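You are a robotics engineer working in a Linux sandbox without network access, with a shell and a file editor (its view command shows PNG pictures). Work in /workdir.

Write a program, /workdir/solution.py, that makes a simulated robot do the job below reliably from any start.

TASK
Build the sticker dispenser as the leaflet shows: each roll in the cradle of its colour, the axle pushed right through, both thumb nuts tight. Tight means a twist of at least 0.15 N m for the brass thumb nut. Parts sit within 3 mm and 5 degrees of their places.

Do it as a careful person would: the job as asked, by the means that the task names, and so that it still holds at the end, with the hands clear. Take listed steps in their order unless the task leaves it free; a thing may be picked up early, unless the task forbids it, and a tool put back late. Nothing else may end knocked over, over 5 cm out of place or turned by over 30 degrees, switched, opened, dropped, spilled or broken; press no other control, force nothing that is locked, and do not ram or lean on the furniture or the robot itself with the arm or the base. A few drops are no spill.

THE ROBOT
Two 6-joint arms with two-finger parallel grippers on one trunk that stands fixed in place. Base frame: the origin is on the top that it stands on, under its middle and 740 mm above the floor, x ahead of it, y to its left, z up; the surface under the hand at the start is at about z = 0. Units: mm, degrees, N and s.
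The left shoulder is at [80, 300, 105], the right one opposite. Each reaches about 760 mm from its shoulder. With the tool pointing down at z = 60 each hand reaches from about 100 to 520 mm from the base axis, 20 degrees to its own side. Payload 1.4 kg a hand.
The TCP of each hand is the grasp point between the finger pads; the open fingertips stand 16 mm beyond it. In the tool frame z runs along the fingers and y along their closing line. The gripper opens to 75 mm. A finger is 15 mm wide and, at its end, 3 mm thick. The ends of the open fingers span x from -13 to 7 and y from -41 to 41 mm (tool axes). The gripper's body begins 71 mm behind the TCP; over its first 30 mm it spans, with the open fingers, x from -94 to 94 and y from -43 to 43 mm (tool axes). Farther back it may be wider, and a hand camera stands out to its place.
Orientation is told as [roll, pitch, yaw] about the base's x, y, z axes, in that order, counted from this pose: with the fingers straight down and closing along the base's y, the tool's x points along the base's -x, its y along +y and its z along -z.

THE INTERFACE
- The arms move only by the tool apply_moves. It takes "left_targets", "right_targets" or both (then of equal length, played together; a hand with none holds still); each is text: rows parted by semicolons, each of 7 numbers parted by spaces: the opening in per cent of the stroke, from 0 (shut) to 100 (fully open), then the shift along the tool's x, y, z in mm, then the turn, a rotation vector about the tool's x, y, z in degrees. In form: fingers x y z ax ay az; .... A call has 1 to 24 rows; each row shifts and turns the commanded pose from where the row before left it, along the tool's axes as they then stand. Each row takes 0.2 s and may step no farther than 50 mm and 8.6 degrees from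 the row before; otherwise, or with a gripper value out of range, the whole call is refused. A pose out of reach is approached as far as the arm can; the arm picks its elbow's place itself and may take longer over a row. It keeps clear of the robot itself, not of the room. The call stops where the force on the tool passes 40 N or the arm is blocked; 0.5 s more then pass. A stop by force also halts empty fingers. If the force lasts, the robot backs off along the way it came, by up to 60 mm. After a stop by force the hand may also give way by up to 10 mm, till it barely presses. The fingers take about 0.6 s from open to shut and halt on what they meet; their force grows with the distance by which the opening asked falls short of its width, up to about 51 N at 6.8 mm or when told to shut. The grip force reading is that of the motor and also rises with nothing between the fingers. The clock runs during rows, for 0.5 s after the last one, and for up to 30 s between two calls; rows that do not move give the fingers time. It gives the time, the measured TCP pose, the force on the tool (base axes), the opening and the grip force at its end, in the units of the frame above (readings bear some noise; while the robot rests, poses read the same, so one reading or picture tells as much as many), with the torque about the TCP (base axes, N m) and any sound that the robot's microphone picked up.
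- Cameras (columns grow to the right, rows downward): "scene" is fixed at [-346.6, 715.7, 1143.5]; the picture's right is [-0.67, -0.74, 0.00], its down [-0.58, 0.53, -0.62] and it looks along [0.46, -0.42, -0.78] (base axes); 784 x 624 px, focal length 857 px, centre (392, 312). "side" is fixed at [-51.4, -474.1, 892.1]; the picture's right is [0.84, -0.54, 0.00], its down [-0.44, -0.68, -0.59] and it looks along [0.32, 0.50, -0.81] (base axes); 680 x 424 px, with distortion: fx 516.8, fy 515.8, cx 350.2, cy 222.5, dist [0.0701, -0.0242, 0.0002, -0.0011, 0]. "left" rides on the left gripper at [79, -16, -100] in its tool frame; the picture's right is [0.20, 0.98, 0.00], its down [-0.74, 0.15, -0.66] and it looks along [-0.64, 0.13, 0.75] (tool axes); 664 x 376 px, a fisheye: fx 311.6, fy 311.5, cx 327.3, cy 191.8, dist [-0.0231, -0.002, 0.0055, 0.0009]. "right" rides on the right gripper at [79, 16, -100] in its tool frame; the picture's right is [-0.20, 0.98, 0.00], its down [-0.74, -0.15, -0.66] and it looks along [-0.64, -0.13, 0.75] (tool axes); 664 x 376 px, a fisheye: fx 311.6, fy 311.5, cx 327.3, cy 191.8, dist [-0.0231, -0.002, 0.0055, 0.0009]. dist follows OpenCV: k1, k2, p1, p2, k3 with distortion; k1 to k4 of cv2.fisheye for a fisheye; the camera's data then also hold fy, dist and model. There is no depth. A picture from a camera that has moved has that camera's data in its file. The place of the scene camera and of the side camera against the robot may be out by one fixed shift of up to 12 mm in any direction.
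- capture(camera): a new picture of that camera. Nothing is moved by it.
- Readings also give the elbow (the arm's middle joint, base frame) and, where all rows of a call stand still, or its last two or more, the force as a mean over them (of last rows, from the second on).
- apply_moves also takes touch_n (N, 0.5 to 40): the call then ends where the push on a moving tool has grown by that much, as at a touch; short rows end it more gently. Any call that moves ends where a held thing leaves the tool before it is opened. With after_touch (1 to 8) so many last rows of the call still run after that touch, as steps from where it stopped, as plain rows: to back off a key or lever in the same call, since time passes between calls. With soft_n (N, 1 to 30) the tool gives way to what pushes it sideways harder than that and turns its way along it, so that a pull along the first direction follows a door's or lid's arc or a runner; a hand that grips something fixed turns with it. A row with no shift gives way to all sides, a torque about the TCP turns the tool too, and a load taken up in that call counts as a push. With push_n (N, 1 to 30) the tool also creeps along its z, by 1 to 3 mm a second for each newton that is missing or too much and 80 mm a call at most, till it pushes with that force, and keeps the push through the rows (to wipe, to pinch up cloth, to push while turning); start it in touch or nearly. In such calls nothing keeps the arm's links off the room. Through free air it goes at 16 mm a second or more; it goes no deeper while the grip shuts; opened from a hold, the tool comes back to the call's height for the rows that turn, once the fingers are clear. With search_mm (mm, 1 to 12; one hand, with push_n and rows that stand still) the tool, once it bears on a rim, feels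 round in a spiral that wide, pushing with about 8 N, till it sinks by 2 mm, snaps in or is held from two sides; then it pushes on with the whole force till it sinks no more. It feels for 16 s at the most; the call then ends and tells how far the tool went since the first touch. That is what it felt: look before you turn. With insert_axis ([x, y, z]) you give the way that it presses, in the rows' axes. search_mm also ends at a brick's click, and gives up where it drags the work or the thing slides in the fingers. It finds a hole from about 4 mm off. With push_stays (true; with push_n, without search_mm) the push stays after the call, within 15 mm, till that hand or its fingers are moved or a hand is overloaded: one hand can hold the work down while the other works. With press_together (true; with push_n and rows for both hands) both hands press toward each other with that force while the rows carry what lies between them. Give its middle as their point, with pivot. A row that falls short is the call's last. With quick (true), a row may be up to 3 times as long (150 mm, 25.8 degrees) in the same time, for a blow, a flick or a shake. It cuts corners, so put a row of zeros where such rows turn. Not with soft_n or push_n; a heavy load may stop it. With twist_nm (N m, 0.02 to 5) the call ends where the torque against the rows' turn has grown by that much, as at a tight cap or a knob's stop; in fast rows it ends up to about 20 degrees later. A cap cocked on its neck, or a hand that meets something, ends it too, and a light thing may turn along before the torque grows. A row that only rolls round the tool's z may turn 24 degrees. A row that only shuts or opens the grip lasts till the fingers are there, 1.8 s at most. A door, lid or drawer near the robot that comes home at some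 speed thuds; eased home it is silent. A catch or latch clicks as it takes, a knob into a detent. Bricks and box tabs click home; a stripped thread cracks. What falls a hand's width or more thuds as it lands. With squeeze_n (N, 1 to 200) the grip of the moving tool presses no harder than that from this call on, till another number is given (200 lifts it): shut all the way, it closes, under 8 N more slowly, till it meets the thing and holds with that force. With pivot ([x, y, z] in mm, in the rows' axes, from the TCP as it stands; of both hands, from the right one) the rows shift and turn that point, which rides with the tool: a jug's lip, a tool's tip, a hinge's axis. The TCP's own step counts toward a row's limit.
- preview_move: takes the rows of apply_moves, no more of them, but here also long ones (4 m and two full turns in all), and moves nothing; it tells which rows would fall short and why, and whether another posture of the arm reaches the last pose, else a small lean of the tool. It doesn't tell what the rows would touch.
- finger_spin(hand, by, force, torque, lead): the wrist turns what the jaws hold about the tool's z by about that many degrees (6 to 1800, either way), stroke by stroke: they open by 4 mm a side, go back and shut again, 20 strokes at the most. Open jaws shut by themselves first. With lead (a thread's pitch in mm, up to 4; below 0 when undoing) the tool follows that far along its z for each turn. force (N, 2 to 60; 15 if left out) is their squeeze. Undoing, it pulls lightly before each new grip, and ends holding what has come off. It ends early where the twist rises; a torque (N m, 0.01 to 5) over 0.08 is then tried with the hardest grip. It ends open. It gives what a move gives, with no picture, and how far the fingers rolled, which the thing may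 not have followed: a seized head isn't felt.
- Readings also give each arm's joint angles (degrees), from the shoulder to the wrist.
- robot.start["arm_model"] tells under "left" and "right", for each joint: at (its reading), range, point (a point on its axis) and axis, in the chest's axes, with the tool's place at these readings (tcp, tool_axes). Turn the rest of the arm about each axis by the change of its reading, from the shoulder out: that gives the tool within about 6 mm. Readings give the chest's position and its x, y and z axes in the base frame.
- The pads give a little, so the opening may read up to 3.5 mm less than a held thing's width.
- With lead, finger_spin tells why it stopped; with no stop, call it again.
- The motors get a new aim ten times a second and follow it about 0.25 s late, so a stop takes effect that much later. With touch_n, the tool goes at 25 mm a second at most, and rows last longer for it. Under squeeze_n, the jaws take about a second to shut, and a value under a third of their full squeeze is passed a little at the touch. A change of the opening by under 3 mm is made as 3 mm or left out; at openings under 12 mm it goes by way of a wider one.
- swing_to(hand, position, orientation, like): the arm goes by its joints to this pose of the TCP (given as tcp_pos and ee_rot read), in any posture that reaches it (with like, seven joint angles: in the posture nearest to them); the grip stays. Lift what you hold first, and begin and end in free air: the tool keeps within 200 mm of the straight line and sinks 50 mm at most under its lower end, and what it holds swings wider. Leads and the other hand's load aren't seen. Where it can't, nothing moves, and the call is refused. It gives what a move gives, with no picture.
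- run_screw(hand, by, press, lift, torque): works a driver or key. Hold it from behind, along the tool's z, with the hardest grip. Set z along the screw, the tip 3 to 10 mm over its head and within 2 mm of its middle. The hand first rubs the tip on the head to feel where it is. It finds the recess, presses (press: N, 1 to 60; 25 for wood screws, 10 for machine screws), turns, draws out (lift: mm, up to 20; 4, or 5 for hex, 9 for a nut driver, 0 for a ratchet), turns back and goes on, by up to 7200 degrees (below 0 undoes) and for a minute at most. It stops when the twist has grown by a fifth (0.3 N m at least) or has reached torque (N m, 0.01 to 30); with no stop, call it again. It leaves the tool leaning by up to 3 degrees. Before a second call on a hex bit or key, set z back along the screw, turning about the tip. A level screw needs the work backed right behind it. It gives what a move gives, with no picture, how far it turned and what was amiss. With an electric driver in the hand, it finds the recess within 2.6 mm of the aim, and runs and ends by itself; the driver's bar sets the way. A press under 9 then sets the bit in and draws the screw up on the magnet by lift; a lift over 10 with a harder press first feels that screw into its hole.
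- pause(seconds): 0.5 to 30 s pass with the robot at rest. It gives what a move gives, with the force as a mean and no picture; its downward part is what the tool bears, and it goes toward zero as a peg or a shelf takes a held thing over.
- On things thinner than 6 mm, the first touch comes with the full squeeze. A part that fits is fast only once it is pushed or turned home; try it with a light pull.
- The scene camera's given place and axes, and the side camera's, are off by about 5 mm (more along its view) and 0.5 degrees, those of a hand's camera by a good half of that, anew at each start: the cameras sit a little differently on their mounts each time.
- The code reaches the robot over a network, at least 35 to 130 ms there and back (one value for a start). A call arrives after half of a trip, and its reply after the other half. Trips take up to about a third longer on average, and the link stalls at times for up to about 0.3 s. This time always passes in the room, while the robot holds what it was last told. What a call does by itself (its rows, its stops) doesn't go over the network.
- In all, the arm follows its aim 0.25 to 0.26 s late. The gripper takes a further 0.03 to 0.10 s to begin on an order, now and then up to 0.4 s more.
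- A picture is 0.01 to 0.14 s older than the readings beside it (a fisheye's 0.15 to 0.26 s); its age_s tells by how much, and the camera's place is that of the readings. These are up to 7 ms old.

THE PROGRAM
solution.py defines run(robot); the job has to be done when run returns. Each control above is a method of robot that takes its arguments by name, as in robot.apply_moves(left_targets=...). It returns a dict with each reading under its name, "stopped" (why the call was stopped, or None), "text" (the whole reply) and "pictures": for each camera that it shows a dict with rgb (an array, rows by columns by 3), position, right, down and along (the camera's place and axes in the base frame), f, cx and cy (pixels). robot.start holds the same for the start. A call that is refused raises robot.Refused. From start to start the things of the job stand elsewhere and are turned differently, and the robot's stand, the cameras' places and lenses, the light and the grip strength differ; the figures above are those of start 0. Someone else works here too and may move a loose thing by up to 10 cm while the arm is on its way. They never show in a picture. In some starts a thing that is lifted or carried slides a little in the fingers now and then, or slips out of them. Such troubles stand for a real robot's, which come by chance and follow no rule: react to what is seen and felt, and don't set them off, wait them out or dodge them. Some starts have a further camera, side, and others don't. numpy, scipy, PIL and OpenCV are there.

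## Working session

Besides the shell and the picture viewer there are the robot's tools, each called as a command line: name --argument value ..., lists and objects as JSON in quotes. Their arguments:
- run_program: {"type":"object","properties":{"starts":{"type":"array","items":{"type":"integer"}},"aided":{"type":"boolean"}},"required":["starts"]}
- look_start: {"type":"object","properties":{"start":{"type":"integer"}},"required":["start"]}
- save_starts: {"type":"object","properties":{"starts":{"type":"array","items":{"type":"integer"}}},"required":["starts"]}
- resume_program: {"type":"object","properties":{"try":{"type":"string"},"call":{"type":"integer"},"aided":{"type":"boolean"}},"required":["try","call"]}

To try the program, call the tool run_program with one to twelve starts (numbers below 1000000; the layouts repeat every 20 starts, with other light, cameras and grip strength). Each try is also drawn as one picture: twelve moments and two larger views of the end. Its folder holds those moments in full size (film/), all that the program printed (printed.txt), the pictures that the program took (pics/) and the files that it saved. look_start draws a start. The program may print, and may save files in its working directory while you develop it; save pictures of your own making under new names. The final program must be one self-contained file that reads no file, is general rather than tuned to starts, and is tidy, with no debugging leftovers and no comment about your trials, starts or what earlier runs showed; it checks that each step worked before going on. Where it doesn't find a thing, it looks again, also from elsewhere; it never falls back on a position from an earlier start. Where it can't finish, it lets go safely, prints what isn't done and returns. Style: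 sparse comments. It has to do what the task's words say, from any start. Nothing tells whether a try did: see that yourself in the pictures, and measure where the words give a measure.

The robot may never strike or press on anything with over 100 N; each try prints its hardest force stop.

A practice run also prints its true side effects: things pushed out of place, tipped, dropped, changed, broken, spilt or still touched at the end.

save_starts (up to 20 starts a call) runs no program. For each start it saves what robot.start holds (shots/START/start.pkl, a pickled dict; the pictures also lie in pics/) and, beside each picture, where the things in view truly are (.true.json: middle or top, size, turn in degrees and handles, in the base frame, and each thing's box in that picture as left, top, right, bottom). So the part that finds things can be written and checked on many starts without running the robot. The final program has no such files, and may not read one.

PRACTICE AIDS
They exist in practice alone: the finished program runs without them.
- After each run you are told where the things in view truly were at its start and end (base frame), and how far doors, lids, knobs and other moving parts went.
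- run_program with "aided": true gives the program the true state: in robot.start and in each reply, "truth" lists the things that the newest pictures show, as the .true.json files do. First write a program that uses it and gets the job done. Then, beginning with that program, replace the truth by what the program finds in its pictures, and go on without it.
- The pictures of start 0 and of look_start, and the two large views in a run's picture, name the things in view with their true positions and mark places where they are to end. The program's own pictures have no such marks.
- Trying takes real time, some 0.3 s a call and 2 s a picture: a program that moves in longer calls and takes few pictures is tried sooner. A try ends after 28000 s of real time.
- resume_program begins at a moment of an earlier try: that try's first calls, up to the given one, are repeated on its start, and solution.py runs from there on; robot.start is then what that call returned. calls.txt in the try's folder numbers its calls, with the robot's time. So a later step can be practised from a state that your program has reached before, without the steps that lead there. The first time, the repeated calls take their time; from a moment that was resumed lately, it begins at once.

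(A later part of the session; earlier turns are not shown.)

run_program --starts '[134,128,132,125,136,120,123,133,118,119,124,137]'

```text
start 134: the program ran to its end; ended at 1476 s after 837 calls; force stops 0; side effects: none; picture: runs/033_start134/film.png
truly, at the start (base frame, mm): divider plate middle [390.0, 440.0, 36.0], turned 0.0 degrees; divider plate middle [390.0, 401.0, 36.0], turned 0.0 degrees; divider plate middle [390.0, 362.0, 36.0], turned 0.0 degrees; divider plate middle [390.0, 323.0, 36.0], turned 0.0 degrees; divider plate middle [390.0, 284.0, 36.0], turned 0.0 degrees; divider plate middle [390.0, 245.0, 36.0], turned 0.0 degrees; divider plate middle [390.0, 206.0, 36.0], turned 0.0 degrees; purple sticker roll middle [425.0, -270.0, 40.0], turned -90.0 degrees; yellow sticker roll middle [326.0, -145.0, 40.0], turned -142.0 degrees; green sticker roll middle [434.0, -411.0, 40.0], turned 6.0 degrees; blue sticker roll middle [429.0, -161.0, 40.0], turned 97.0 degrees; red sticker roll middle [326.0, -394.0, 40.0], turned 37.0 degrees; orange sticker roll middle [315.0, -270.0, 40.0], turned -90.0 degrees; steel axle middle [460.0, 30.0, 28.0], turned -90.0 degrees; peel bar middle [250.0, 325.0, 27.0], turned -90.0 degrees; brass thumb nut middle [230.0, -230.0, 18.0], turned -90.0 degrees
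truly, at the end (base frame, mm): divider plate middle [330.0, 129.0, 46.0], turned 0.0 degrees; divider plate middle [329.0, 96.0, 46.0], turned 0.0 degrees; divider plate middle [330.0, 63.0, 46.0], turned 0.0 degrees; divider plate middle [329.0, 30.0, 46.0], turned 0.0 degrees; divider plate middle [329.0, -3.0, 46.0], turned 0.0 degrees; divider plate middle [329.0, -36.0, 46.0], turned 0.0 degrees; divider plate middle [329.0, -69.0, 46.0], turned 0.0 degrees; purple sticker roll middle [330.0, 114.0, 58.0], turned -90.0 degrees; yellow sticker roll middle [331.0, 80.0, 58.0], turned -90.0 degrees; green sticker roll middle [329.0, 48.0, 58.0], turned -90.0 degrees; blue sticker roll middle [329.0, 15.0, 58.0], turned 90.0 degrees; red sticker roll middle [330.0, -18.0, 58.0], turned 90.0 degrees; orange sticker roll middle [328.0, -51.0, 58.0], turned -90.0 degrees; steel axle middle [329.0, 30.0, 57.0], turned -90.0 degrees; peel bar middle [267.0, 31.0, 40.0], turned 90.0 degrees; brass thumb nut middle [267.0, -83.0, 49.0], turned -48.0 degrees

start 128: the program ran to its end; ended at 1636 s after 910 calls; force stops 0; side effects: none; picture: runs/033_start128/film.png
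truly, at the start (base frame, mm): divider plate middle [390.0, 590.0, 36.0], turned 0.0 degrees; divider plate middle [390.0, 551.0, 36.0], turned 0.0 degrees; divider plate middle [390.0, 512.0, 36.0], turned 0.0 degrees; divider plate middle [390.0, 473.0, 36.0], turned 0.0 degrees; divider plate middle [390.0, 434.0, 36.0], turned 0.0 degrees; divider plate middle [390.0, 395.0, 36.0], turned 0.0 degrees; divider plate middle [390.0, 356.0, 36.0], turned 0.0 degrees; purple sticker roll middle [464.0, -102.0, 40.0], turned 63.0 degrees; yellow sticker roll middle [353.0, -20.0, 40.0], turned -173.0 degrees; green sticker roll middle [447.0, -167.0, 40.0], turned 57.0 degrees; blue sticker roll middle [481.0, 2.0, 40.0], turned -101.0 degrees; red sticker roll middle [315.0, -205.0, 40.0], turned -90.0 degrees; orange sticker roll middle [315.0, -120.0, 40.0], turned -90.0 degrees; steel axle middle [460.0, 180.0, 28.0], turned -90.0 degrees; peel bar middle [250.0, 475.0, 27.0], turned -90.0 degrees; brass thumb nut middle [230.0, -80.0, 18.0], turned -90.0 degrees
truly, at the end (base frame, mm): divider plate middle [329.0, 280.0, 46.0], turned 0.0 degrees; divider plate middle [329.0, 247.0, 46.0], turned 0.0 degrees; divider plate middle [329.0, 214.0, 46.0], turned 0.0 degrees; divider plate middle [329.0, 180.0, 46.0], turned 0.0 degrees; divider plate middle [329.0, 148.0, 46.0], turned 0.0 degrees; divider plate middle [329.0, 115.0, 46.0], turned 0.0 degrees; divider plate middle [330.0, 82.0, 46.0], turned 0.0 degrees; purple sticker roll middle [329.0, 262.0, 58.0], turned 90.0 degrees; yellow sticker roll middle [330.0, 231.0, 58.0], turned 90.0 degrees; green sticker roll middle [329.0, 198.0, 58.0], turned -90.0 degrees; blue sticker roll middle [329.0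, 165.0, 58.0], turned -90.0 degrees; red sticker roll middle [329.0, 132.0, 58.0], turned -90.0 degrees; orange sticker roll middle [329.0, 99.0, 58.0], turned -90.0 degrees; steel axle middle [329.0, 180.0, 57.0], turned -90.0 degrees; peel bar middle [268.0, 180.0, 40.0], turned 90.0 degrees; brass thumb nut middle [268.0, 67.0, 49.0], turned -105.0 degrees

start 132: the program ran to its end; ended at 1372 s after 770 calls; force stops 0; side effects: none; picture: runs/033_start132/film.png
truly, at the start (base frame, mm): divider plate middle [390.0, 590.0, 36.0], turned 0.0 degrees; divider plate middle [390.0, 551.0, 36.0], turned 0.0 degrees; divider plate middle [390.0, 512.0, 36.0], turned 0.0 degrees; divider plate middle [390.0, 473.0, 36.0], turned 0.0 degrees; divider plate middle [390.0, 434.0, 36.0], turned 0.0 degrees; divider plate middle [390.0, 395.0, 36.0], turned 0.0 degrees; divider plate middle [390.0, 356.0, 36.0], turned 0.0 degrees; purple sticker roll middle [425.0, -120.0, 40.0], turned -90.0 degrees; yellow sticker roll middle [315.0, -35.0, 40.0], turned -90.0 degrees; green sticker roll middle [425.0, -205.0, 40.0], turned -90.0 degrees; blue sticker roll middle [453.0, 28.0, 40.0], turned 88.0 degrees; red sticker roll middle [350.0, -235.0, 40.0], turned 30.0 degrees; orange sticker roll middle [272.0, -124.0, 40.0], turned 167.0 degrees; steel axle middle [460.0, 180.0, 28.0], turned -90.0 degrees; peel bar middle [250.0, 475.0, 27.0], turned -90.0 degrees; brass thumb nut middle [230.0, -80.0, 18.0], turned -90.0 degrees
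truly, at the end (base frame, mm): divider plate middle [330.0, 280.0, 46.0], turned 0.0 degrees; divider plate middle [330.0, 247.0, 46.0], turned 0.0 degrees; divider plate middle [330.0, 213.0, 46.0], turned 0.0 degrees; divider plate middle [330.0, 181.0, 46.0], turned 0.0 degrees; divider plate middle [330.0, 148.0, 46.0], turned 0.0 degrees; divider plate middle [330.0, 115.0, 46.0], turned 0.0 degrees; divider plate middle [330.0, 82.0, 46.0], turned 0.0 degrees; purple sticker roll middle [329.0, 263.0, 58.0], turned -90.0 degrees; yellow sticker roll middle [330.0, 232.0, 58.0], turned -90.0 degrees; green sticker roll middle [330.0, 197.0, 58.0], turned -90.0 degrees; blue sticker roll middle [329.0, 164.0, 58.0], turned 90.0 degrees; red sticker roll middle [330.0, 132.0, 58.0], turned 90.0 degrees; orange sticker roll middle [329.0, 98.0, 58.0], turned 90.0 degrees; steel axle middle [330.0, 180.0, 57.0], turned -90.0 degrees; peel bar middle [268.0, 181.0, 40.0], turned 90.0 degrees; brass thumb nut middle [268.0, 295.0, 49.0], turned -157.0 degrees

start 125: the program ran to its end; ended at 1663 s after 917 calls; force stops 0; side effects: none; picture: runs/033_start125/film.png
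truly, at the start (base frame, mm): divider plate middle [390.0, 540.0, 36.0], turned 0.0 degrees; divider plate middle [390.0, 501.0, 36.0], turned 0.0 degrees; divider plate middle [390.0, 462.0, 36.0], turned 0.0 degrees; divider plate middle [390.0, 423.0, 36.0], turned 0.0 degrees; divider plate middle [390.0, 384.0, 36.0], turned 0.0 degrees; divider plate middle [390.0, 345.0, 36.0], turned 0.0 degrees; divider plate middle [390.0, 306.0, 36.0], turned 0.0 degrees; purple sticker roll middle [431.0, -205.0, 40.0], turned 71.0 degrees; yellow sticker roll middle [315.0, -85.0, 40.0], turned -90.0 degrees; green sticker roll middle [391.0, -293.0, 40.0], turned 123.0 degrees; blue sticker roll middle [437.0, -56.0, 40.0], turned -24.0 degrees; red sticker roll middle [270.0, -284.0, 40.0], turned -17.0 degrees; orange sticker roll middle [325.0, -225.0, 40.0], turned -1.0 degrees; steel axle middle [460.0, 130.0, 28.0], turned -90.0 degrees; peel bar middle [250.0, 425.0, 27.0], turned -90.0 degrees; brass thumb nut middle [230.0, -130.0, 18.0], turned -90.0 degrees
truly, at the end (base frame, mm): divider plate middle [330.0, 229.0, 46.0], turned 0.0 degrees; divider plate middle [330.0, 196.0, 46.0], turned 0.0 degrees; divider plate middle [330.0, 163.0, 46.0], turned 0.0 degrees; divider plate middle [330.0, 130.0, 46.0], turned 0.0 degrees; divider plate middle [330.0, 97.0, 46.0], turned 0.0 degrees; divider plate middle [330.0, 64.0, 46.0], turned 0.0 degrees; divider plate middle [330.0, 31.0, 46.0], turned 0.0 degrees; purple sticker roll middle [329.0, 213.0, 58.0], turned 90.0 degrees; yellow sticker roll middle [329.0, 181.0, 58.0], turned -90.0 degrees; green sticker roll middle [330.0, 148.0, 58.0], turned -90.0 degrees; blue sticker roll middle [329.0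, 115.0, 58.0], turned -90.0 degrees; red sticker roll middle [331.0, 82.0, 58.0], turned 89.0 degrees; orange sticker roll middle [329.0, 50.0, 58.0], turned 90.0 degrees; steel axle middle [330.0, 130.0, 57.0], turned -90.0 degrees; peel bar middle [268.0, 132.0, 40.0], turned 90.0 degrees; brass thumb nut middle [268.0, 245.0, 49.0], turned -22.0 degrees

start 136: the program ran to its end; ended at 1553 s after 879 calls; force stops 0; side effects: none; picture: runs/033_start136/film.png
truly, at the start (base frame, mm): divider plate middle [390.0, 340.0, 36.0], turned 0.0 degrees; divider plate middle [390.0, 301.0, 36.0], turned 0.0 degrees; divider plate middle [390.0, 262.0, 36.0], turned 0.0 degrees; divider plate middle [390.0, 223.0, 36.0], turned 0.0 degrees; divider plate middle [390.0, 184.0, 36.0], turned 0.0 degrees; divider plate middle [390.0, 145.0, 36.0], turned 0.0 degrees; divider plate middle [390.0, 106.0, 36.0], turned 0.0 degrees; purple sticker roll middle [446.0, -399.0, 40.0], turned -126.0 degrees; yellow sticker roll middle [313.0, -267.0, 40.0], turned -77.0 degrees; green sticker roll middle [425.0, -455.0, 40.0], turned -90.0 degrees; blue sticker roll middle [412.0, -259.0, 40.0], turned -81.0 degrees; red sticker roll middle [360.0, -488.0, 40.0], turned 159.0 degrees; orange sticker roll middle [344.0, -412.0, 40.0], turned -6.0 degrees; steel axle middle [460.0, -70.0, 28.0], turned -90.0 degrees; peel bar middle [250.0, 225.0, 27.0], turned -90.0 degrees; brass thumb nut middle [230.0, -330.0, 18.0], turned -90.0 degrees
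truly, at the end (base frame, mm): divider plate middle [331.0, 29.0, 46.0], turned 0.0 degrees; divider plate middle [330.0, -4.0, 46.0], turned 0.0 degrees; divider plate middle [330.0, -37.0, 46.0], turned 0.0 degrees; divider plate middle [329.0, -70.0, 46.0], turned 0.0 degrees; divider plate middle [329.0, -103.0, 46.0], turned 0.0 degrees; divider plate middle [329.0, -136.0, 46.0], turned 0.0 degrees; divider plate middle [329.0, -169.0, 46.0], turned 0.0 degrees; purple sticker roll middle [329.0, 14.0, 58.0], turned -90.0 degrees; yellow sticker roll middle [329.0, -19.0, 58.0], turned 90.0 degrees; green sticker roll middle [331.0, -54.0, 58.0], turned 90.0 degrees; blue sticker roll middle [329.0, -87.0, 58.0], turned -90.0 degrees; red sticker roll middle [330.0, -120.0, 58.0], turned -90.0 degrees; orange sticker roll middle [329.0, -153.0, 58.0], turned 90.0 degrees; steel axle middle [330.0, -69.0, 57.0], turned -91.0 degrees; peel bar middle [267.0, -69.0, 40.0], turned -90.0 degrees; brass thumb nut middle [268.0, 45.0, 49.0], turned -157.0 degrees

start 120: the program ran to its end; ended at 1853 s after 1091 calls; force stops 0; side effects: none; picture: runs/033_start120/film.png
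truly, at the start (base frame, mm): divider plate middle [340.0, 490.0, 36.0], turned 0.0 degrees; divider plate middle [340.0, 451.0, 36.0], turned 0.0 degrees; divider plate middle [340.0, 412.0, 36.0], turned 0.0 degrees; divider plate middle [340.0, 373.0, 36.0], turned 0.0 degrees; divider plate middle [340.0, 334.0, 36.0], turned 0.0 degrees; divider plate middle [340.0, 295.0, 36.0], turned 0.0 degrees; divider plate middle [340.0, 256.0, 36.0], turned 0.0 degrees; purple sticker roll middle [425.0, -251.0, 40.0], turned 125.0 degrees; yellow sticker roll middle [265.0, -135.0, 40.0], turned -90.0 degrees; green sticker roll middle [404.0, -335.0, 40.0], turned -107.0 degrees; blue sticker roll middle [373.0, -80.0, 40.0], turned -58.0 degrees; red sticker roll middle [215.0, -297.0, 40.0], turned 93.0 degrees; orange sticker roll middle [203.0, -204.0, 40.0], turned 23.0 degrees; steel axle middle [410.0, 80.0, 28.0], turned -90.0 degrees; peel bar middle [200.0, 375.0, 27.0], turned -90.0 degrees; brass thumb nut middle [147.0, -176.0, 18.0], turned -84.0 degrees
truly, at the end (base frame, mm): divider plate middle [281.0, 180.0, 46.0], turned 0.0 degrees; divider plate middle [280.0, 146.0, 46.0], turned 0.0 degrees; divider plate middle [280.0, 113.0, 46.0], turned 0.0 degrees; divider plate middle [280.0, 80.0, 46.0], turned 0.0 degrees; divider plate middle [280.0, 48.0, 46.0], turned 0.0 degrees; divider plate middle [280.0, 14.0, 46.0], turned 0.0 degrees; divider plate middle [280.0, -18.0, 46.0], turned 0.0 degrees; purple sticker roll middle [280.0, 164.0, 58.0], turned -90.0 degrees; yellow sticker roll middle [279.0, 129.0, 58.0], turned -90.0 degrees; green sticker roll middle [279.0, 97.0, 58.0], turned -90.0 degrees; blue sticker roll middle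 [280.0, 64.0, 58.0], turned 89.0 degrees; red sticker roll middle [280.0, 33.0, 58.0], turned 90.0 degrees; orange sticker roll middle [281.0, -2.0, 58.0], turned 90.0 degrees; steel axle middle [279.0, 80.0, 57.0], turned -91.0 degrees; peel bar middle [218.0, 81.0, 40.0], turned 90.0 degrees; brass thumb nut middle [218.0, 195.0, 49.0], turned -164.0 degrees

start 123: the program ran to its end; ended at 1573 s after 900 calls; force stops 0; side effects: none; picture: runs/033_start123/film.png
truly, at the start (base frame, mm): divider plate middle [340.0, 490.0, 36.0], turned 0.0 degrees; divider plate middle [340.0, 451.0, 36.0], turned 0.0 degrees; divider plate middle [340.0, 412.0, 36.0], turned 0.0 degrees; divider plate middle [340.0, 373.0, 36.0], turned 0.0 degrees; divider plate middle [340.0, 334.0, 36.0], turned 0.0 degrees; divider plate middle [340.0, 295.0, 36.0], turned 0.0 degrees; divider plate middle [340.0, 256.0, 36.0], turned 0.0 degrees; purple sticker roll middle [388.0, -273.0, 40.0], turned -4.0 degrees; yellow sticker roll middle [260.0, -101.0, 40.0], turned 8.0 degrees; green sticker roll middle [398.0, -336.0, 40.0], turned 113.0 degrees; blue sticker roll middle [413.0, -122.0, 40.0], turned -153.0 degrees; red sticker roll middle [308.0, -319.0, 40.0], turned -7.0 degrees; orange sticker roll middle [265.0, -220.0, 40.0], turned -90.0 degrees; steel axle middle [410.0, 80.0, 28.0], turned -90.0 degrees; peel bar middle [200.0, 375.0, 27.0], turned -90.0 degrees; brass thumb nut middle [129.0, -175.0, 11.0], turned -118.0 degrees
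truly, at the end (base frame, mm): divider plate middle [281.0, 179.0, 46.0], turned 0.0 degrees; divider plate middle [280.0, 146.0, 46.0], turned 0.0 degrees; divider plate middle [280.0, 113.0, 46.0], turned 0.0 degrees; divider plate middle [280.0, 80.0, 46.0], turned 0.0 degrees; divider plate middle [280.0, 47.0, 46.0], turned 0.0 degrees; divider plate middle [280.0, 14.0, 46.0], turned 0.0 degrees; divider plate middle [279.0, -18.0, 46.0], turned 0.0 degrees; purple sticker roll middle [279.0, 163.0, 58.0], turned 90.0 degrees; yellow sticker roll middle [280.0, 131.0, 58.0], turned -91.0 degrees; green sticker roll middle [280.0, 99.0, 58.0], turned -90.0 degrees; blue sticker roll middle [280.0, 65.0, 58.0], turned -90.0 degrees; red sticker roll middle [279.0, 32.0, 58.0], turned 90.0 degrees; orange sticker roll middle [279.0, -2.0, 58.0], turned -89.0 degrees; steel axle middle [280.0, 80.0, 57.0], turned -91.0 degrees; peel bar middle [217.0, 81.0, 40.0], turned 90.0 degrees; brass thumb nut middle [218.0, -33.0, 49.0], turned -14.0 degrees

start 133: the program ran to its end; ended at 1439 s after 819 calls; force stops 0; side effects: none; picture: runs/033_start133/film.png
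truly, at the start (base frame, mm): divider plate middle [340.0, 540.0, 36.0], turned 0.0 degrees; divider plate middle [340.0, 501.0, 36.0], turned 0.0 degrees; divider plate middle [340.0, 462.0, 36.0], turned 0.0 degrees; divider plate middle [340.0, 423.0, 36.0], turned 0.0 degrees; divider plate middle [340.0, 384.0, 36.0], turned 0.0 degrees; divider plate middle [340.0, 345.0, 36.0], turned 0.0 degrees; divider plate middle [340.0, 306.0, 36.0], turned 0.0 degrees; purple sticker roll middle [382.0, -210.0, 40.0], turned 81.0 degrees; yellow sticker roll middle [265.0, -85.0, 40.0], turned -90.0 degrees; green sticker roll middle [342.0, -294.0, 40.0], turned -149.0 degrees; blue sticker roll middle [381.0, -39.0, 40.0], turned -93.0 degrees; red sticker roll middle [246.0, -295.0, 40.0], turned -41.0 degrees; orange sticker roll middle [262.0, -149.0, 40.0], turned -109.0 degrees; steel axle middle [410.0, 130.0, 28.0], turned -90.0 degrees; peel bar middle [200.0, 425.0, 27.0], turned -90.0 degrees; brass thumb nut middle [180.0, -130.0, 18.0], turned -90.0 degrees
truly, at the end (base frame, mm): divider plate middle [280.0, 229.0, 46.0], turned 0.0 degrees; divider plate middle [280.0, 196.0, 46.0], turned 0.0 degrees; divider plate middle [280.0, 163.0, 46.0], turned 0.0 degrees; divider plate middle [280.0, 130.0, 46.0], turned 0.0 degrees; divider plate middle [279.0, 97.0, 46.0], turned 0.0 degrees; divider plate middle [279.0, 64.0, 46.0], turned 0.0 degrees; divider plate middle [279.0, 31.0, 46.0], turned 0.0 degrees; purple sticker roll middle [279.0, 214.0, 58.0], turned 90.0 degrees; yellow sticker roll middle [279.0, 180.0, 58.0], turned -90.0 degrees; green sticker roll middle [281.0, 149.0, 58.0], turned -90.0 degrees; blue sticker roll middle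 [281.0, 115.0, 58.0], turned -90.0 degrees; red sticker roll middle [280.0, 82.0, 58.0], turned 89.0 degrees; orange sticker roll middle [279.0, 49.0, 58.0], turned -90.0 degrees; steel axle middle [279.0, 131.0, 57.0], turned -90.0 degrees; peel bar middle [218.0, 131.0, 40.0], turned 90.0 degrees; brass thumb nut middle [218.0, 244.0, 49.0], turned -7.0 degrees

start 118: the program ran to its end; ended at 1465 s after 821 calls; force stops 0; side effects: none; picture: runs/033_start118/film.png
truly, at the start (base frame, mm): divider plate middle [390.0, 390.0, 36.0], turned 0.0 degrees; divider plate middle [390.0, 351.0, 36.0], turned 0.0 degrees; divider plate middle [390.0, 312.0, 36.0], turned 0.0 degrees; divider plate middle [390.0, 273.0, 36.0], turned 0.0 degrees; divider plate middle [390.0, 234.0, 36.0], turned 0.0 degrees; divider plate middle [390.0, 195.0, 36.0], turned 0.0 degrees; divider plate middle [390.0, 156.0, 36.0], turned 0.0 degrees; purple sticker roll middle [473.0, -319.0, 40.0], turned -149.0 degrees; yellow sticker roll middle [361.0, -240.0, 40.0], turned -14.0 degrees; green sticker roll middle [437.0, -379.0, 40.0], turned -57.0 degrees; blue sticker roll middle [426.0, -208.0, 40.0], turned -52.0 degrees; red sticker roll middle [257.0, -385.0, 40.0], turned -106.0 degrees; orange sticker roll middle [322.0, -349.0, 40.0], turned -177.0 degrees; steel axle middle [460.0, -20.0, 28.0], turned -90.0 degrees; peel bar middle [250.0, 275.0, 27.0], turned -90.0 degrees; brass thumb nut middle [230.0, -280.0, 18.0], turned -90.0 degrees
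truly, at the end (base frame, mm): divider plate middle [330.0, 79.0, 46.0], turned -1.0 degrees; divider plate middle [330.0, 46.0, 46.0], turned 0.0 degrees; divider plate middle [329.0, 13.0, 46.0], turned 0.0 degrees; divider plate middle [329.0, -20.0, 46.0], turned 0.0 degrees; divider plate middle [329.0, -53.0, 46.0], turned 0.0 degrees; divider plate middle [328.0, -86.0, 46.0], turned 0.0 degrees; divider plate middle [328.0, -119.0, 46.0], turned 0.0 degrees; purple sticker roll middle [330.0, 65.0, 58.0], turned -90.0 degrees; yellow sticker roll middle [330.0, 29.0, 58.0], turned 90.0 degrees; green sticker roll middle [329.0, -2.0, 58.0], turned 90.0 degrees; blue sticker roll middle [329.0, -37.0, 58.0], turned 90.0 degrees; red sticker roll middle [329.0, -70.0, 58.0], turned 92.0 degrees; orange sticker roll middle [329.0, -101.0, 58.0], turned -90.0 degrees; steel axle middle [329.0, -20.0, 57.0], turned -90.0 degrees; peel bar middle [267.0, -18.0, 40.0], turned -90.0 degrees; brass thumb nut middle [268.0, 95.0, 49.0], turned -156.0 degrees

start 119: the program ran to its end; ended at 1398 s after 773 calls; force stops 0; side effects: none; picture: runs/033_start119/film.png
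truly, at the start (base frame, mm): divider plate middle [390.0, 490.0, 36.0], turned 0.0 degrees; divider plate middle [390.0, 451.0, 36.0], turned 0.0 degrees; divider plate middle [390.0, 412.0, 36.0], turned 0.0 degrees; divider plate middle [390.0, 373.0, 36.0], turned 0.0 degrees; divider plate middle [390.0, 334.0, 36.0], turned 0.0 degrees; divider plate middle [390.0, 295.0, 36.0], turned 0.0 degrees; divider plate middle [390.0, 256.0, 36.0], turned 0.0 degrees; purple sticker roll middle [392.0, -254.0, 40.0], turned 119.0 degrees; yellow sticker roll middle [315.0, -99.0, 40.0], turned 166.0 degrees; green sticker roll middle [481.0, -313.0, 40.0], turned -45.0 degrees; blue sticker roll middle [465.0, -111.0, 40.0], turned -162.0 degrees; red sticker roll middle [301.0, -347.0, 40.0], turned 63.0 degrees; orange sticker roll middle [315.0, -220.0, 40.0], turned -90.0 degrees; steel axle middle [460.0, 80.0, 28.0], turned -90.0 degrees; peel bar middle [250.0, 375.0, 27.0], turned -90.0 degrees; brass thumb nut middle [230.0, -180.0, 18.0], turned -90.0 degrees
truly, at the end (base frame, mm): divider plate middle [330.0, 179.0, 46.0], turned 0.0 degrees; divider plate middle [330.0, 146.0, 46.0], turned 0.0 degrees; divider plate middle [330.0, 113.0, 46.0], turned 0.0 degrees; divider plate middle [330.0, 81.0, 46.0], turned 0.0 degrees; divider plate middle [330.0, 47.0, 46.0], turned 0.0 degrees; divider plate middle [330.0, 14.0, 46.0], turned 0.0 degrees; divider plate middle [330.0, -19.0, 46.0], turned 0.0 degrees; purple sticker roll middle [331.0, 164.0, 58.0], turned -90.0 degrees; yellow sticker roll middle [330.0, 132.0, 58.0], turned 90.0 degrees; green sticker roll middle [329.0, 97.0, 58.0], turned 89.0 degrees; blue sticker roll middle [331.0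, 65.0, 58.0], turned -90.0 degrees; red sticker roll middle [331.0, 32.0, 58.0], turned 90.0 degrees; orange sticker roll middle [329.0, -2.0, 58.0], turned -90.0 degrees; steel axle middle [330.0, 80.0, 57.0], turned -90.0 degrees; peel bar middle [268.0, 82.0, 40.0], turned 90.0 degrees; brass thumb nut middle [268.0, -33.0, 49.0], turned -63.0 degrees

start 124: the program ran to its end; ended at 1529 s after 857 calls; force stops 0; side effects: none; picture: runs/033_start124/film.png
truly, at the start (base frame, mm): divider plate middle [390.0, 540.0, 36.0], turned 0.0 degrees; divider plate middle [390.0, 501.0, 36.0], turned 0.0 degrees; divider plate middle [390.0, 462.0, 36.0], turned 0.0 degrees; divider plate middle [390.0, 423.0, 36.0], turned 0.0 degrees; divider plate middle [390.0, 384.0, 36.0], turned 0.0 degrees; divider plate middle [390.0, 345.0, 36.0], turned 0.0 degrees; divider plate middle [390.0, 306.0, 36.0], turned 0.0 degrees; purple sticker roll middle [474.0, -168.0, 40.0], turned -89.0 degrees; yellow sticker roll middle [315.0, -85.0, 40.0], turned -90.0 degrees; green sticker roll middle [435.0, -288.0, 40.0], turned 98.0 degrees; blue sticker roll middle [412.0, -48.0, 40.0], turned 115.0 degrees; red sticker roll middle [356.0, -264.0, 40.0], turned -167.0 degrees; orange sticker roll middle [315.0, -170.0, 40.0], turned -90.0 degrees; steel axle middle [460.0, 130.0, 28.0], turned -90.0 degrees; peel bar middle [250.0, 425.0, 27.0], turned -90.0 degrees; brass thumb nut middle [176.0, -127.0, 6.0], turned 29.0 degrees
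truly, at the end (base frame, mm): divider plate middle [330.0, 229.0, 46.0], turned 0.0 degrees; divider plate middle [330.0, 196.0, 46.0], turned 0.0 degrees; divider plate middle [330.0, 163.0, 46.0], turned 0.0 degrees; divider plate middle [330.0, 131.0, 46.0], turned 0.0 degrees; divider plate middle [330.0, 97.0, 46.0], turned 0.0 degrees; divider plate middle [330.0, 64.0, 46.0], turned 0.0 degrees; divider plate middle [330.0, 31.0, 46.0], turned 0.0 degrees; purple sticker roll middle [330.0, 213.0, 58.0], turned -90.0 degrees; yellow sticker roll middle [330.0, 181.0, 58.0], turned -90.0 degrees; green sticker roll middle [330.0, 146.0, 58.0], turned -90.0 degrees; blue sticker roll middle [331.0, 114.0, 58.0], turned 90.0 degrees; red sticker roll middle [329.0, 81.0, 58.0], turned -90.0 degrees; orange sticker roll middle [329.0, 49.0, 58.0], turned -90.0 degrees; steel axle middle [330.0, 129.0, 57.0], turned -90.0 degrees; peel bar middle [267.0, 131.0, 40.0], turned 90.0 degrees; brass thumb nut middle [268.0, 17.0, 49.0], turned 73.0 degrees

start 137: the program ran to its end; ended at 1341 s after 782 calls; force stops 0; side effects: none; picture: runs/033_start137/film.png
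truly, at the start (base frame, mm): divider plate middle [390.0, 440.0, 36.0], turned 0.0 degrees; divider plate middle [390.0, 401.0, 36.0], turned 0.0 degrees; divider plate middle [390.0, 362.0, 36.0], turned 0.0 degrees; divider plate middle [390.0, 323.0, 36.0], turned 0.0 degrees; divider plate middle [390.0, 284.0, 36.0], turned 0.0 degrees; divider plate middle [390.0, 245.0, 36.0], turned 0.0 degrees; divider plate middle [390.0, 206.0, 36.0], turned 0.0 degrees; purple sticker roll middle [425.0, -270.0, 40.0], turned -90.0 degrees; yellow sticker roll middle [344.0, -147.0, 40.0], turned -100.0 degrees; green sticker roll middle [472.0, -331.0, 40.0], turned -160.0 degrees; blue sticker roll middle [483.0, -174.0, 40.0], turned -179.0 degrees; red sticker roll middle [250.0, -381.0, 40.0], turned 49.0 degrees; orange sticker roll middle [329.0, -297.0, 40.0], turned 45.0 degrees; steel axle middle [460.0, 30.0, 28.0], turned -90.0 degrees; peel bar middle [250.0, 325.0, 27.0], turned -90.0 degrees; brass thumb nut middle [230.0, -230.0, 18.0], turned -90.0 degrees
truly, at the end (base frame, mm): divider plate middle [329.0, 129.0, 46.0], turned 0.0 degrees; divider plate middle [330.0, 96.0, 46.0], turned 0.0 degrees; divider plate middle [330.0, 63.0, 46.0], turned 0.0 degrees; divider plate middle [329.0, 30.0, 46.0], turned 0.0 degrees; divider plate middle [329.0, -3.0, 46.0], turned 0.0 degrees; divider plate middle [329.0, -36.0, 46.0], turned 0.0 degrees; divider plate middle [329.0, -69.0, 46.0], turned 0.0 degrees; purple sticker roll middle [329.0, 113.0, 58.0], turned -90.0 degrees; yellow sticker roll middle [329.0, 80.0, 58.0], turned -90.0 degrees; green sticker roll middle [329.0, 48.0, 58.0], turned -90.0 degrees; blue sticker roll middle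 [329.0, 15.0, 58.0], turned -90.0 degrees; red sticker roll middle [329.0, -18.0, 58.0], turned 89.0 degrees; orange sticker roll middle [329.0, -51.0, 58.0], turned 91.0 degrees; steel axle middle [329.0, 30.0, 57.0], turned -90.0 degrees; peel bar middle [267.0, 31.0, 40.0], turned 90.0 degrees; brass thumb nut middle [268.0, 145.0, 49.0], turned -27.0 degrees
```

```bash
cd /workdir; for s in 134 128 132 125 136 120 123 133 118 119 124 137; do echo "== $s"; grep -E "Trying again|Stopped|built|Not done|BASE SLID|Traceback" runs/033_start$s/printed.txt; grep STRAIN runs/033_start$s/printed.txt | awk '{printf "%s@%s:%s ", $2,$4,$8} END{print ""}'; done
```

```text
== 134
Trying again: the green roll has moved.
The dispenser is built.
left@49.2:0.32 left@49.2:0.31 right@49.8:0.29 right@50.0:0.40 
== 128
Trying again: the thumb nut 1 slipped out.
Trying again: the thumb nut 1 slid down its stud, so it has to be turned over.
The dispenser is built.
left@48.7:0.24 left@49.1:0.36 left@49.0:0.40 left@49.1:0.28 left@48.8:0.35 
== 132
The dispenser is built.
left@48.7:0.35 left@48.8:0.36 left@48.8:0.27 left@49.0:0.27 
== 125
Trying again: the right arm halted: out of reach.
The dispenser is built.
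left@49.1:0.31 left@49.0:0.39 left@49.0:0.31 left@49.0:0.36 
== 136
  BASE SLID (array([-0.13,  2.98,  0.  ,  0.  ,  0.  ,  0.04]),)
  BASE SLID (array([ 1.53, -1.74,  0.  ,  0.  ,  0.  , -0.06]),)
  BASE SLID (array([-1.03, -1.42,  0.  ,  0.  ,  0.  ,  0.14]),)
Trying again: the thumb nut 2 slid down its stud, so it has to be turned over.
The dispenser is built.
left@49.5:0.33 left@49.4:0.36 right@48.8:0.33 right@48.7:0.34 
== 120
Trying again: the thumb nut 1 is not where it was.
Trying again: the thumb nut 2 is not where it was.
Trying again: the thumb nut 2 slid down its stud, so it has to be turned over.
The dispenser is built.
left@49.1:0.37 left@49.2:0.19 left@49.1:0.19 left@49.6:0.30 left@49.6:0.31 
== 123
The dispenser is built.
left@49.0:0.22 left@49.0:0.31 left@49.0:0.42 left@49.0:0.30 left@49.2:0.42 
== 133
Trying again: the red roll is not where it was.
The dispenser is built.
left@49.1:0.37 left@49.1:0.18 left@49.0:0.20 left@49.1:0.45 left@49.4:0.34 
== 118
The dispenser is built.
left@49.5:0.27 left@49.5:0.33 right@50.6:0.27 right@50.7:0.29 
== 119
The dispenser is built.
left@49.1:0.33 left@49.2:0.35 left@49.4:0.33 left@49.3:0.27 
== 124
The dispenser is built.
left@48.6:0.28 left@48.8:0.26 left@48.9:0.27 left@48.8:0.43 left@48.7:0.36 
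== 137
The dispenser is built.
left@49.1:0.34 left@49.2:0.20 left@49.2:0.21 right@49.5:0.33 right@49.3:0.28 
```

View /workdir/runs/033_start120/film.png

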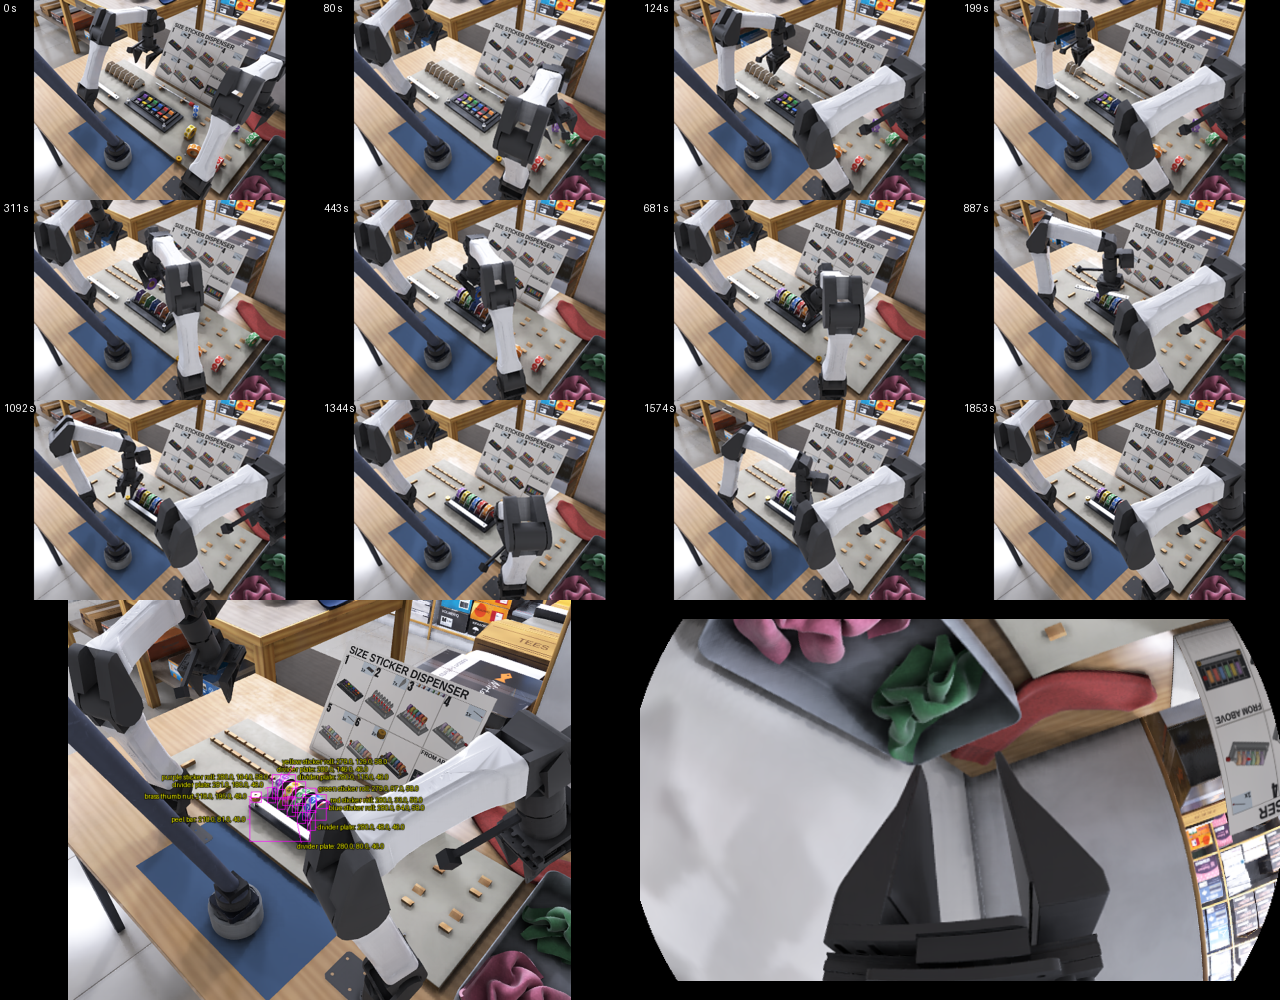

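```bash
cd /workdir; ls runs/033_start118; for s in 118 123 132 133 119 125; do echo "== $s"; grep -E "gauge .* roll" runs/033_start$s/printed.txt | tail -6; grep -c "PINCH.*roll" runs/033_start$s/printed.txt; done; for s in 134 128 132 125 136 120 123 133 118 119 124 137; do echo -n "$(grep -c 'PINCH.*roll' runs/033_start$s/printed.txt)/$(grep -c 'PINCH.*plate' runs/033_start$s/printed.txt) "; done
```

```text
calls.pkl
calls.txt
film
film.png
log.pkl
pics
printed.txt
solution.py
== 118
  gauge purple roll ok 0.82/100 [-0.8  1.4  0.2 -1.7 -0.  -1.1]
  gauge yellow roll ok 0.85/110 [-0.6 -0.3  0.6  0.   0.  -0.4]
  gauge green roll ok 0.83/115 [-1.1  1.8  0.7 -0.1 -0.  -0.5]
  gauge blue roll ok 0.88/113 [-1.5 -0.6  0.2 -0.2 -0.   0.1]
  gauge red roll ok 0.90/105 [-1.4 -0.4  0.  -0.3  0.   1.9]
  gauge orange roll ok 0.83/88 [-1.2  1.6  0.   0.  -0.  -0.6]
1
== 123
  gauge purple roll ok 0.71/97 [-1.   0.6 -0.   0.1 -0.  -0. ]
  gauge yellow roll ok 0.84/112 [-0.2  1.7  0.3  0.3 -0.  -0.4]
  gauge green roll ok 0.74/83 [-0.1  1.8  0.1 -0.  -0.  -0.1]
  gauge blue roll ok 0.90/115 [-0.4  1.  -0.1 -0.2 -0.  -0.2]
  gauge red roll ok 0.87/112 [-0.5  1.2 -0.1 -0.8 -0.  -0.2]
  gauge orange roll ok 0.89/118 [-0.7  0.3 -0.2 -0.7 -0.   0.4]
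2
== 132
  gauge purple roll ok 0.77/101 [-1.   0.4  0.2 -0.5 -0.  -0.2]
  gauge yellow roll ok 0.94/119 [-0.4  1.7  0.4  0.1 -0.  -0. ]
  gauge green roll ok 0.88/118 [-0.5  0.1  0.4  0.3 -0.  -0.3]
  gauge blue roll ok 0.91/125 [-0.7 -0.1  0.1  0.  -0.  -0.1]
  gauge red roll ok 0.92/112 [ 0.2  0.8 -0.  -0.1 -0.   0.1]
  gauge orange roll ok 0.82/96 [-0.8  0.3 -0.1 -0.2 -0.   0.2]
2
== 133
  gauge purple roll ok 0.73/97 [-0.6  1.3  0.1 -0.2  0.  -0.4]
  gauge yellow roll ok 0.91/118 [-0.9  0.1  0.4  0.3  0.  -0.2]
  gauge green roll ok 0.86/113 [ 0.6  1.9  0.7 -0.1  0.  -0.1]
  gauge blue roll ok 0.93/116 [ 0.4  1.8  0.3  1.2  0.  -0. ]
  gauge red roll ok 0.89/111 [-0.2  0.3  0.3 -1.5  0.  -0.5]
  gauge orange roll ok 0.93/112 [-0.8  1.6  0.3 -0.1  0.   0.1]
0
== 119
  gauge purple roll ok 0.76/108 [ 0.1  1.5  0.3 -0.5  0.   0.1]
  gauge yellow roll ok 0.89/122 [ 0.3  1.7  0.6 -0.  -0.  -0.1]
  gauge green roll ok 0.82/111 [-0.5  0.5  0.2 -0.  -0.  -0.8]
  gauge blue roll ok 0.91/115 [ 0.1  1.4  0.2  0.  -0.  -0.3]
  gauge red roll ok 0.94/120 [ 0.7  1.7  0.3  0.1 -0.  -0.3]
  gauge orange roll ok 0.89/118 [-0.8  0.3  0.1  0.1 -0.  -0.3]
2
== 125
  gauge purple roll ok 0.78/99 [-0.7  0.2  0.1 -0.3  0.  -0.4]
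  gauge yellow roll ok 0.88/110 [-1.   1.7  0.2  0.   0.  -0. ]
  gauge green roll ok 0.84/115 [-0.7  1.8  0.5  0.2  0.  -0.3]
  gauge blue roll ok 0.87/121 [-0.9  0.8  0.4 -0.2 -0.  -0.5]
  gauge red roll ok 0.93/114 [ 0.4  0.9  0.4  0.1 -0.  -0.9]
  gauge orange roll ok 0.86/90 [-0.8  1.9  0.3 -0.1 -0.  -0.3]
0
2/1 0/2 2/0 0/2 3/1 2/4 2/4 0/2 1/1 2/0 3/2 1/0 
```

```bash
cd /workdir; cat runs/033_start*/printed.txt | grep REPLY | sed -E 's/[0-9.]+/N/g' | cut -c1-200 | sort | uniq -c | sort -rn | head -20; cat src/a_geom.py | head -40; cat src/f_arm.py
```

```text
     20     REPLY stopped in row N (left hand): the torque grew by the amount asked; the commanded pose is now the measured one ['stopped in row N (left hand): the torque grew by the amount asked; the command
      4     REPLY stopped in row N (right hand): the torque grew by the amount asked; the commanded pose is now the measured one ['stopped in row N (right hand): the torque grew by the amount asked; the comma
      3     REPLY None ["left hand out of reach, approached as far as the arm can: row N (row N: the arm can't take that pose from this posture; short by N mm and N degrees)"]
      1     REPLY stopped in row N (left hand): the held thing left the tool; the commanded pose is now the measured one ['stopped in row N (left hand): the held thing left the tool; the commanded pose is now
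      1     REPLY None ["right hand out of reach, approached as far as the arm can: row N (row N: the arm would meet the robot's body; short by N mm and N degrees)"]
      1     REPLY None ["right hand out of reach, approached as far as the arm can: row N (row N: the arm can't take that pose from this posture; short by N mm and N degrees)"]
import contextlib
import copy
import heapq
import itertools

import cv2
import numpy as np
from scipy.spatial import ConvexHull
from scipy.spatial.transform import Rotation

X, Y, Z = np.eye(3)


# ---------------------------------------------------------------- geometry

def turn(vector):
    return Rotation.from_rotvec(np.radians(vector)).as_matrix()


def turn_of(R):
    return np.degrees(Rotation.from_matrix(R).as_rotvec())


def pose(p=(0, 0, 0), R=np.eye(3)):
    T = np.eye(4)
    T[:3, :3], T[:3, 3] = R, p
    return T


def inv(T):
    return pose(-T[:3, :3].T @ T[:3, 3], T[:3, :3].T)


def act(T, points):
    return np.asarray(points, float) @ T[:3, :3].T + T[:3, 3]


def shifted(T, by):
    return pose(by) @ T



# ---------------------------------------------------------------- one arm

class Trouble(Exception):
    """A step did not work; the caller may look again and retry."""


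class Dropped(Trouble):
    pass


class Arm:
    STROKE = 75.5
    SHAKE = np.array([1, 1, -1, 1, -1, 1])

    def __init__(self, robot, side, belief):
        self.robot, self.side, self.belief = robot, side, belief
        s = 1 if side == 'left' else -1
        axes = np.array([(0.2029 * s, 0.9792, 0), (-0.7385, 0.153 * s, -0.6566), (-0.643, 0.1333 * s, 0.7542)]).T
        self.mount = pose((78.6, -16.3 * s, -100), Rotation.from_matrix(axes).as_matrix())
        self.fingers = [(build_finger(way, way != s), way) for way in (1, -1)]
        self.finger_skins = [(np.vstack([finger.skin(3.5, 10, 16), HEEL * (1, way, 1)]), way) for finger, way in self.fingers]
        self.palm_skin = np.vstack([PALM.skin(16), CAMERA_BODY.skin(14)])
        self.droop = np.zeros(6)
        self.heading = np.zeros(6)
        self.q = None
        self.note(robot.start)
        self.lens = {**robot.start['pictures'][side], 'rgb': np.zeros_like(robot.start['pictures'][side]['rgb'])}
        self.command, self.opening = self.reading, self.width
        self.part = self.grip = self.hold = None
        self.sure, self.shunned = True, []
        self.balance = np.ones(3)

    def note(self, reply):
        self.reply = reply
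        self.reading = pose(reply[self.side + '_tcp_pos'], attitude(*reply[self.side + '_ee_rot']))
        self.width = reply[self.side + '_width']
        q = joints(self.side, self.reading)
        if self.q is not None:
            self.belief.drift(self.side, abs(q - self.q))
            self.droop *= np.exp(-abs(q - self.q).max() / 25)
        self.q = q

    @property
    def T(self):
        return self.belief.frames(self.side, self.q)[-1]

    def aim(self, T):
        return self.belief.readings(self.side, T)[0]

    def solids(self, T, width):
        return [(finger, T @ pose((0, way * width / 2, 0))) for finger, way in self.fingers] + [(PALM, T)]

    def skin(self, width, load=False):
        """Points on the hand and on what it holds, and the extra berth that each needs."""
        hand = np.vstack([skin + (0, way * width / 2, 0) for skin, way in self.finger_skins] + [self.palm_skin])
        held = act(self.hold, self.part.skin) if load and self.part else np.zeros((0, 3))
        return np.vstack([hand, held]), np.r_[np.clip(-(hand[:, 2] + 25) / 12, 0, 5), np.zeros(len(held))]

    def _send(self, poses, **options):
        """Plays the poses; True if the twist given among the options ended the move."""
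        for first in range(0, len(poses), 24):
            rows = []
            for T in poses[first:first + 24]:
                step = gap(np.eye(4), inv(self.command) @ T).round(4)
                self.command = self.command @ nudge(step)
                rows.append(self.row(step))
            try:
                self.note(self.robot.apply_moves(**{self.side + '_targets': ';'.join(rows)}, **options))
                halt = self.reply['stopped'] or ('out of reach' if 'out of reach' in self.reply['text'] else None)
            except self.robot.Refused as refusal:
                halt = str(refusal)
            short = gap(self.command, self.reading)
            if halt:
                self.command, self.heading = self.reading, np.zeros(6)
            if self.part and not self.holding():
                raise Dropped(f'the {self.part.name} slipped out')
            if halt and 'twist_nm' in options and 'torque grew' in halt:
                return True
            if halt == 'out of reach' and norm(short[:3]) < 10 and norm(short[3:]) < 5:
                self.sync()
            elif halt:
                raise Trouble(f'the {self.side} arm halted: {halt}')
        return False

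    def holding(self):
        return self.width > self.part.grip_width - max(1.2, min(6, self.part.grip_width / 3))

    def touches(self, hold):
        """Whether the pads would touch the part if it sat in the hand like this."""
        x, y, z = act(hold, self.part.skin).T
        return ((abs(y) > self.width / 2 - 2) & (abs(z - 2) < 16) & (x < 9) & (x > z - 24)).any()

    @staticmethod
    def lag(q):
        """By how much friction holds each joint behind its command."""
        return np.array([0.22, 0.51 + 0.06 * abs(Belief.loads(q)[0]), 0.54, 0.37, 0.34, 0.37])

    def drive(self, qs, **options):
        poses, last = [], self.command
        for q in qs:
            sag = np.eye(6)[1] * (0.04 * Belief.loads(q)[0] + 0.15 * bool(self.part))
            T = chain(self.side, np.clip(q - sag - self.droop, LOWEST - 1, HIGHEST + 1))[-1]
            step = gap(last, T)
            n = int(max(norm(step[:3]) / 49, norm(step[3:]) / 8.5)) + 1
            poses += [moved(last, step * (k + 1) / n) for k in range(n)]
            last = T
        return self._send(poses, **options)

    def follow(self, qs, rest=0):
        """Goes through the joint readings, leading each joint by what its friction holds back."""
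        led, last = [], self.q
        for q in qs:
            self.heading = np.clip(self.heading + (q - last) / 0.35, -1, 1)
            led.append(q + self.lag(q) * self.heading)
            last = q
        self.drive(led + led[-1:] * rest)

    def line(self, T, pace=6.0, rest=0):
        """A straight move at so many millimetres a row."""
        start = self.T
        step = gap(start, T)
        shares = eased(max(norm(step[:3]) / pace, norm(step[3:]) / 4))
        self.follow([self.aim(moved(start, step * share)) for share in shares], rest)

    def shake(self, T, size=1.0, rows=12):
        """Swings the command about T less and less, which leaves each joint in the middle of its friction."""
        q = self.aim(T)
        sizes = np.r_[np.linspace(2.3 * size, 0.4, rows - 1) * (-1.0) ** np.arange(rows - 1), 0]
        self.drive([q + s * self.SHAKE * (self.lag(q) + 0.05) for s in sizes])
        self.belief.drift(self.side, np.array([0.5, 0, 0, 0, 0, 0]))
        self.heading = np.zeros(6)
        return q - self.q

    def miss(self, T, within, points):
        """How far the tool's points are from where they are at T, in units of the tolerance."""
        return max((abs(act(T, points) - act(self.T, points)) / within).max(), norm(gap(self.T, T)[3:]) / 1.2)

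    def settle(self, T, within, points=(0, 0, 0), tries=3):
        """Brings the tool to T in free air."""
        if self.miss(T, np.maximum(within, 3), points) > 1:
            self.line(T)
        for _ in range(tries):
            if self.miss(T, within, points) > 1:
                self.droop = np.clip(self.droop - 0.5 * self.shake(T), -1.5, 1.5)

    def sync(self):
        """Relative moves let the robot's commanded pose stray from the one kept here; a swing on the spot sets it anew."""
        rot = Rotation.from_matrix(self.command[:3, :3] @ DOWN).as_euler('xyz', degrees=True)
        with contextlib.suppress(self.robot.Refused):
            self.note(self.robot.swing_to(hand=self.side, position=self.command[:3, 3].tolist(), orientation=rot.tolist(),
                                          like=self.reply[self.side + '_joint angles']))

    def row(self, step):
        return ' '.join(f'{v:.4f}' for v in (min(100, 100 * self.opening / self.STROKE), *step))

    def preview(self, qs):
        """What the robot says of a way through the joint readings."""
        poses = [self.command] + [chain(self.side, q)[-1] for q in qs[::-1][::len(qs) // 24 + 1][::-1]]
        rows = [self.row(gap(np.eye(4), inv(A) @ B)) for A, B in zip(poses, poses[1:])]
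        try:
            return self.robot.preview_move(**{self.side + '_targets': ';'.join(rows)})['text']
        except self.robot.Refused:
            return ''

    def allowed(self, q):
        """Close to its own body, only the robot can tell whether it would go there."""
        text = self.preview([q]) if own_room(self.side, q) < 8 else ''
        return 'fall short' not in text or 'another posture' in text

    def set_opening(self, width, **options):
        self.opening = min(width, self.STROKE)
        self._send([self.command] * 2, **options)


def eased(rows):
    """Shares of the way after each row, for a move that speeds up and slows down."""
    n = int(np.ceil(rows + 1.2))
    speeds = np.minimum(np.minimum(np.arange(n) + 0.8, n - np.arange(n) - 0.4), 2)
    return np.cumsum(speeds) / speeds.sum()
```

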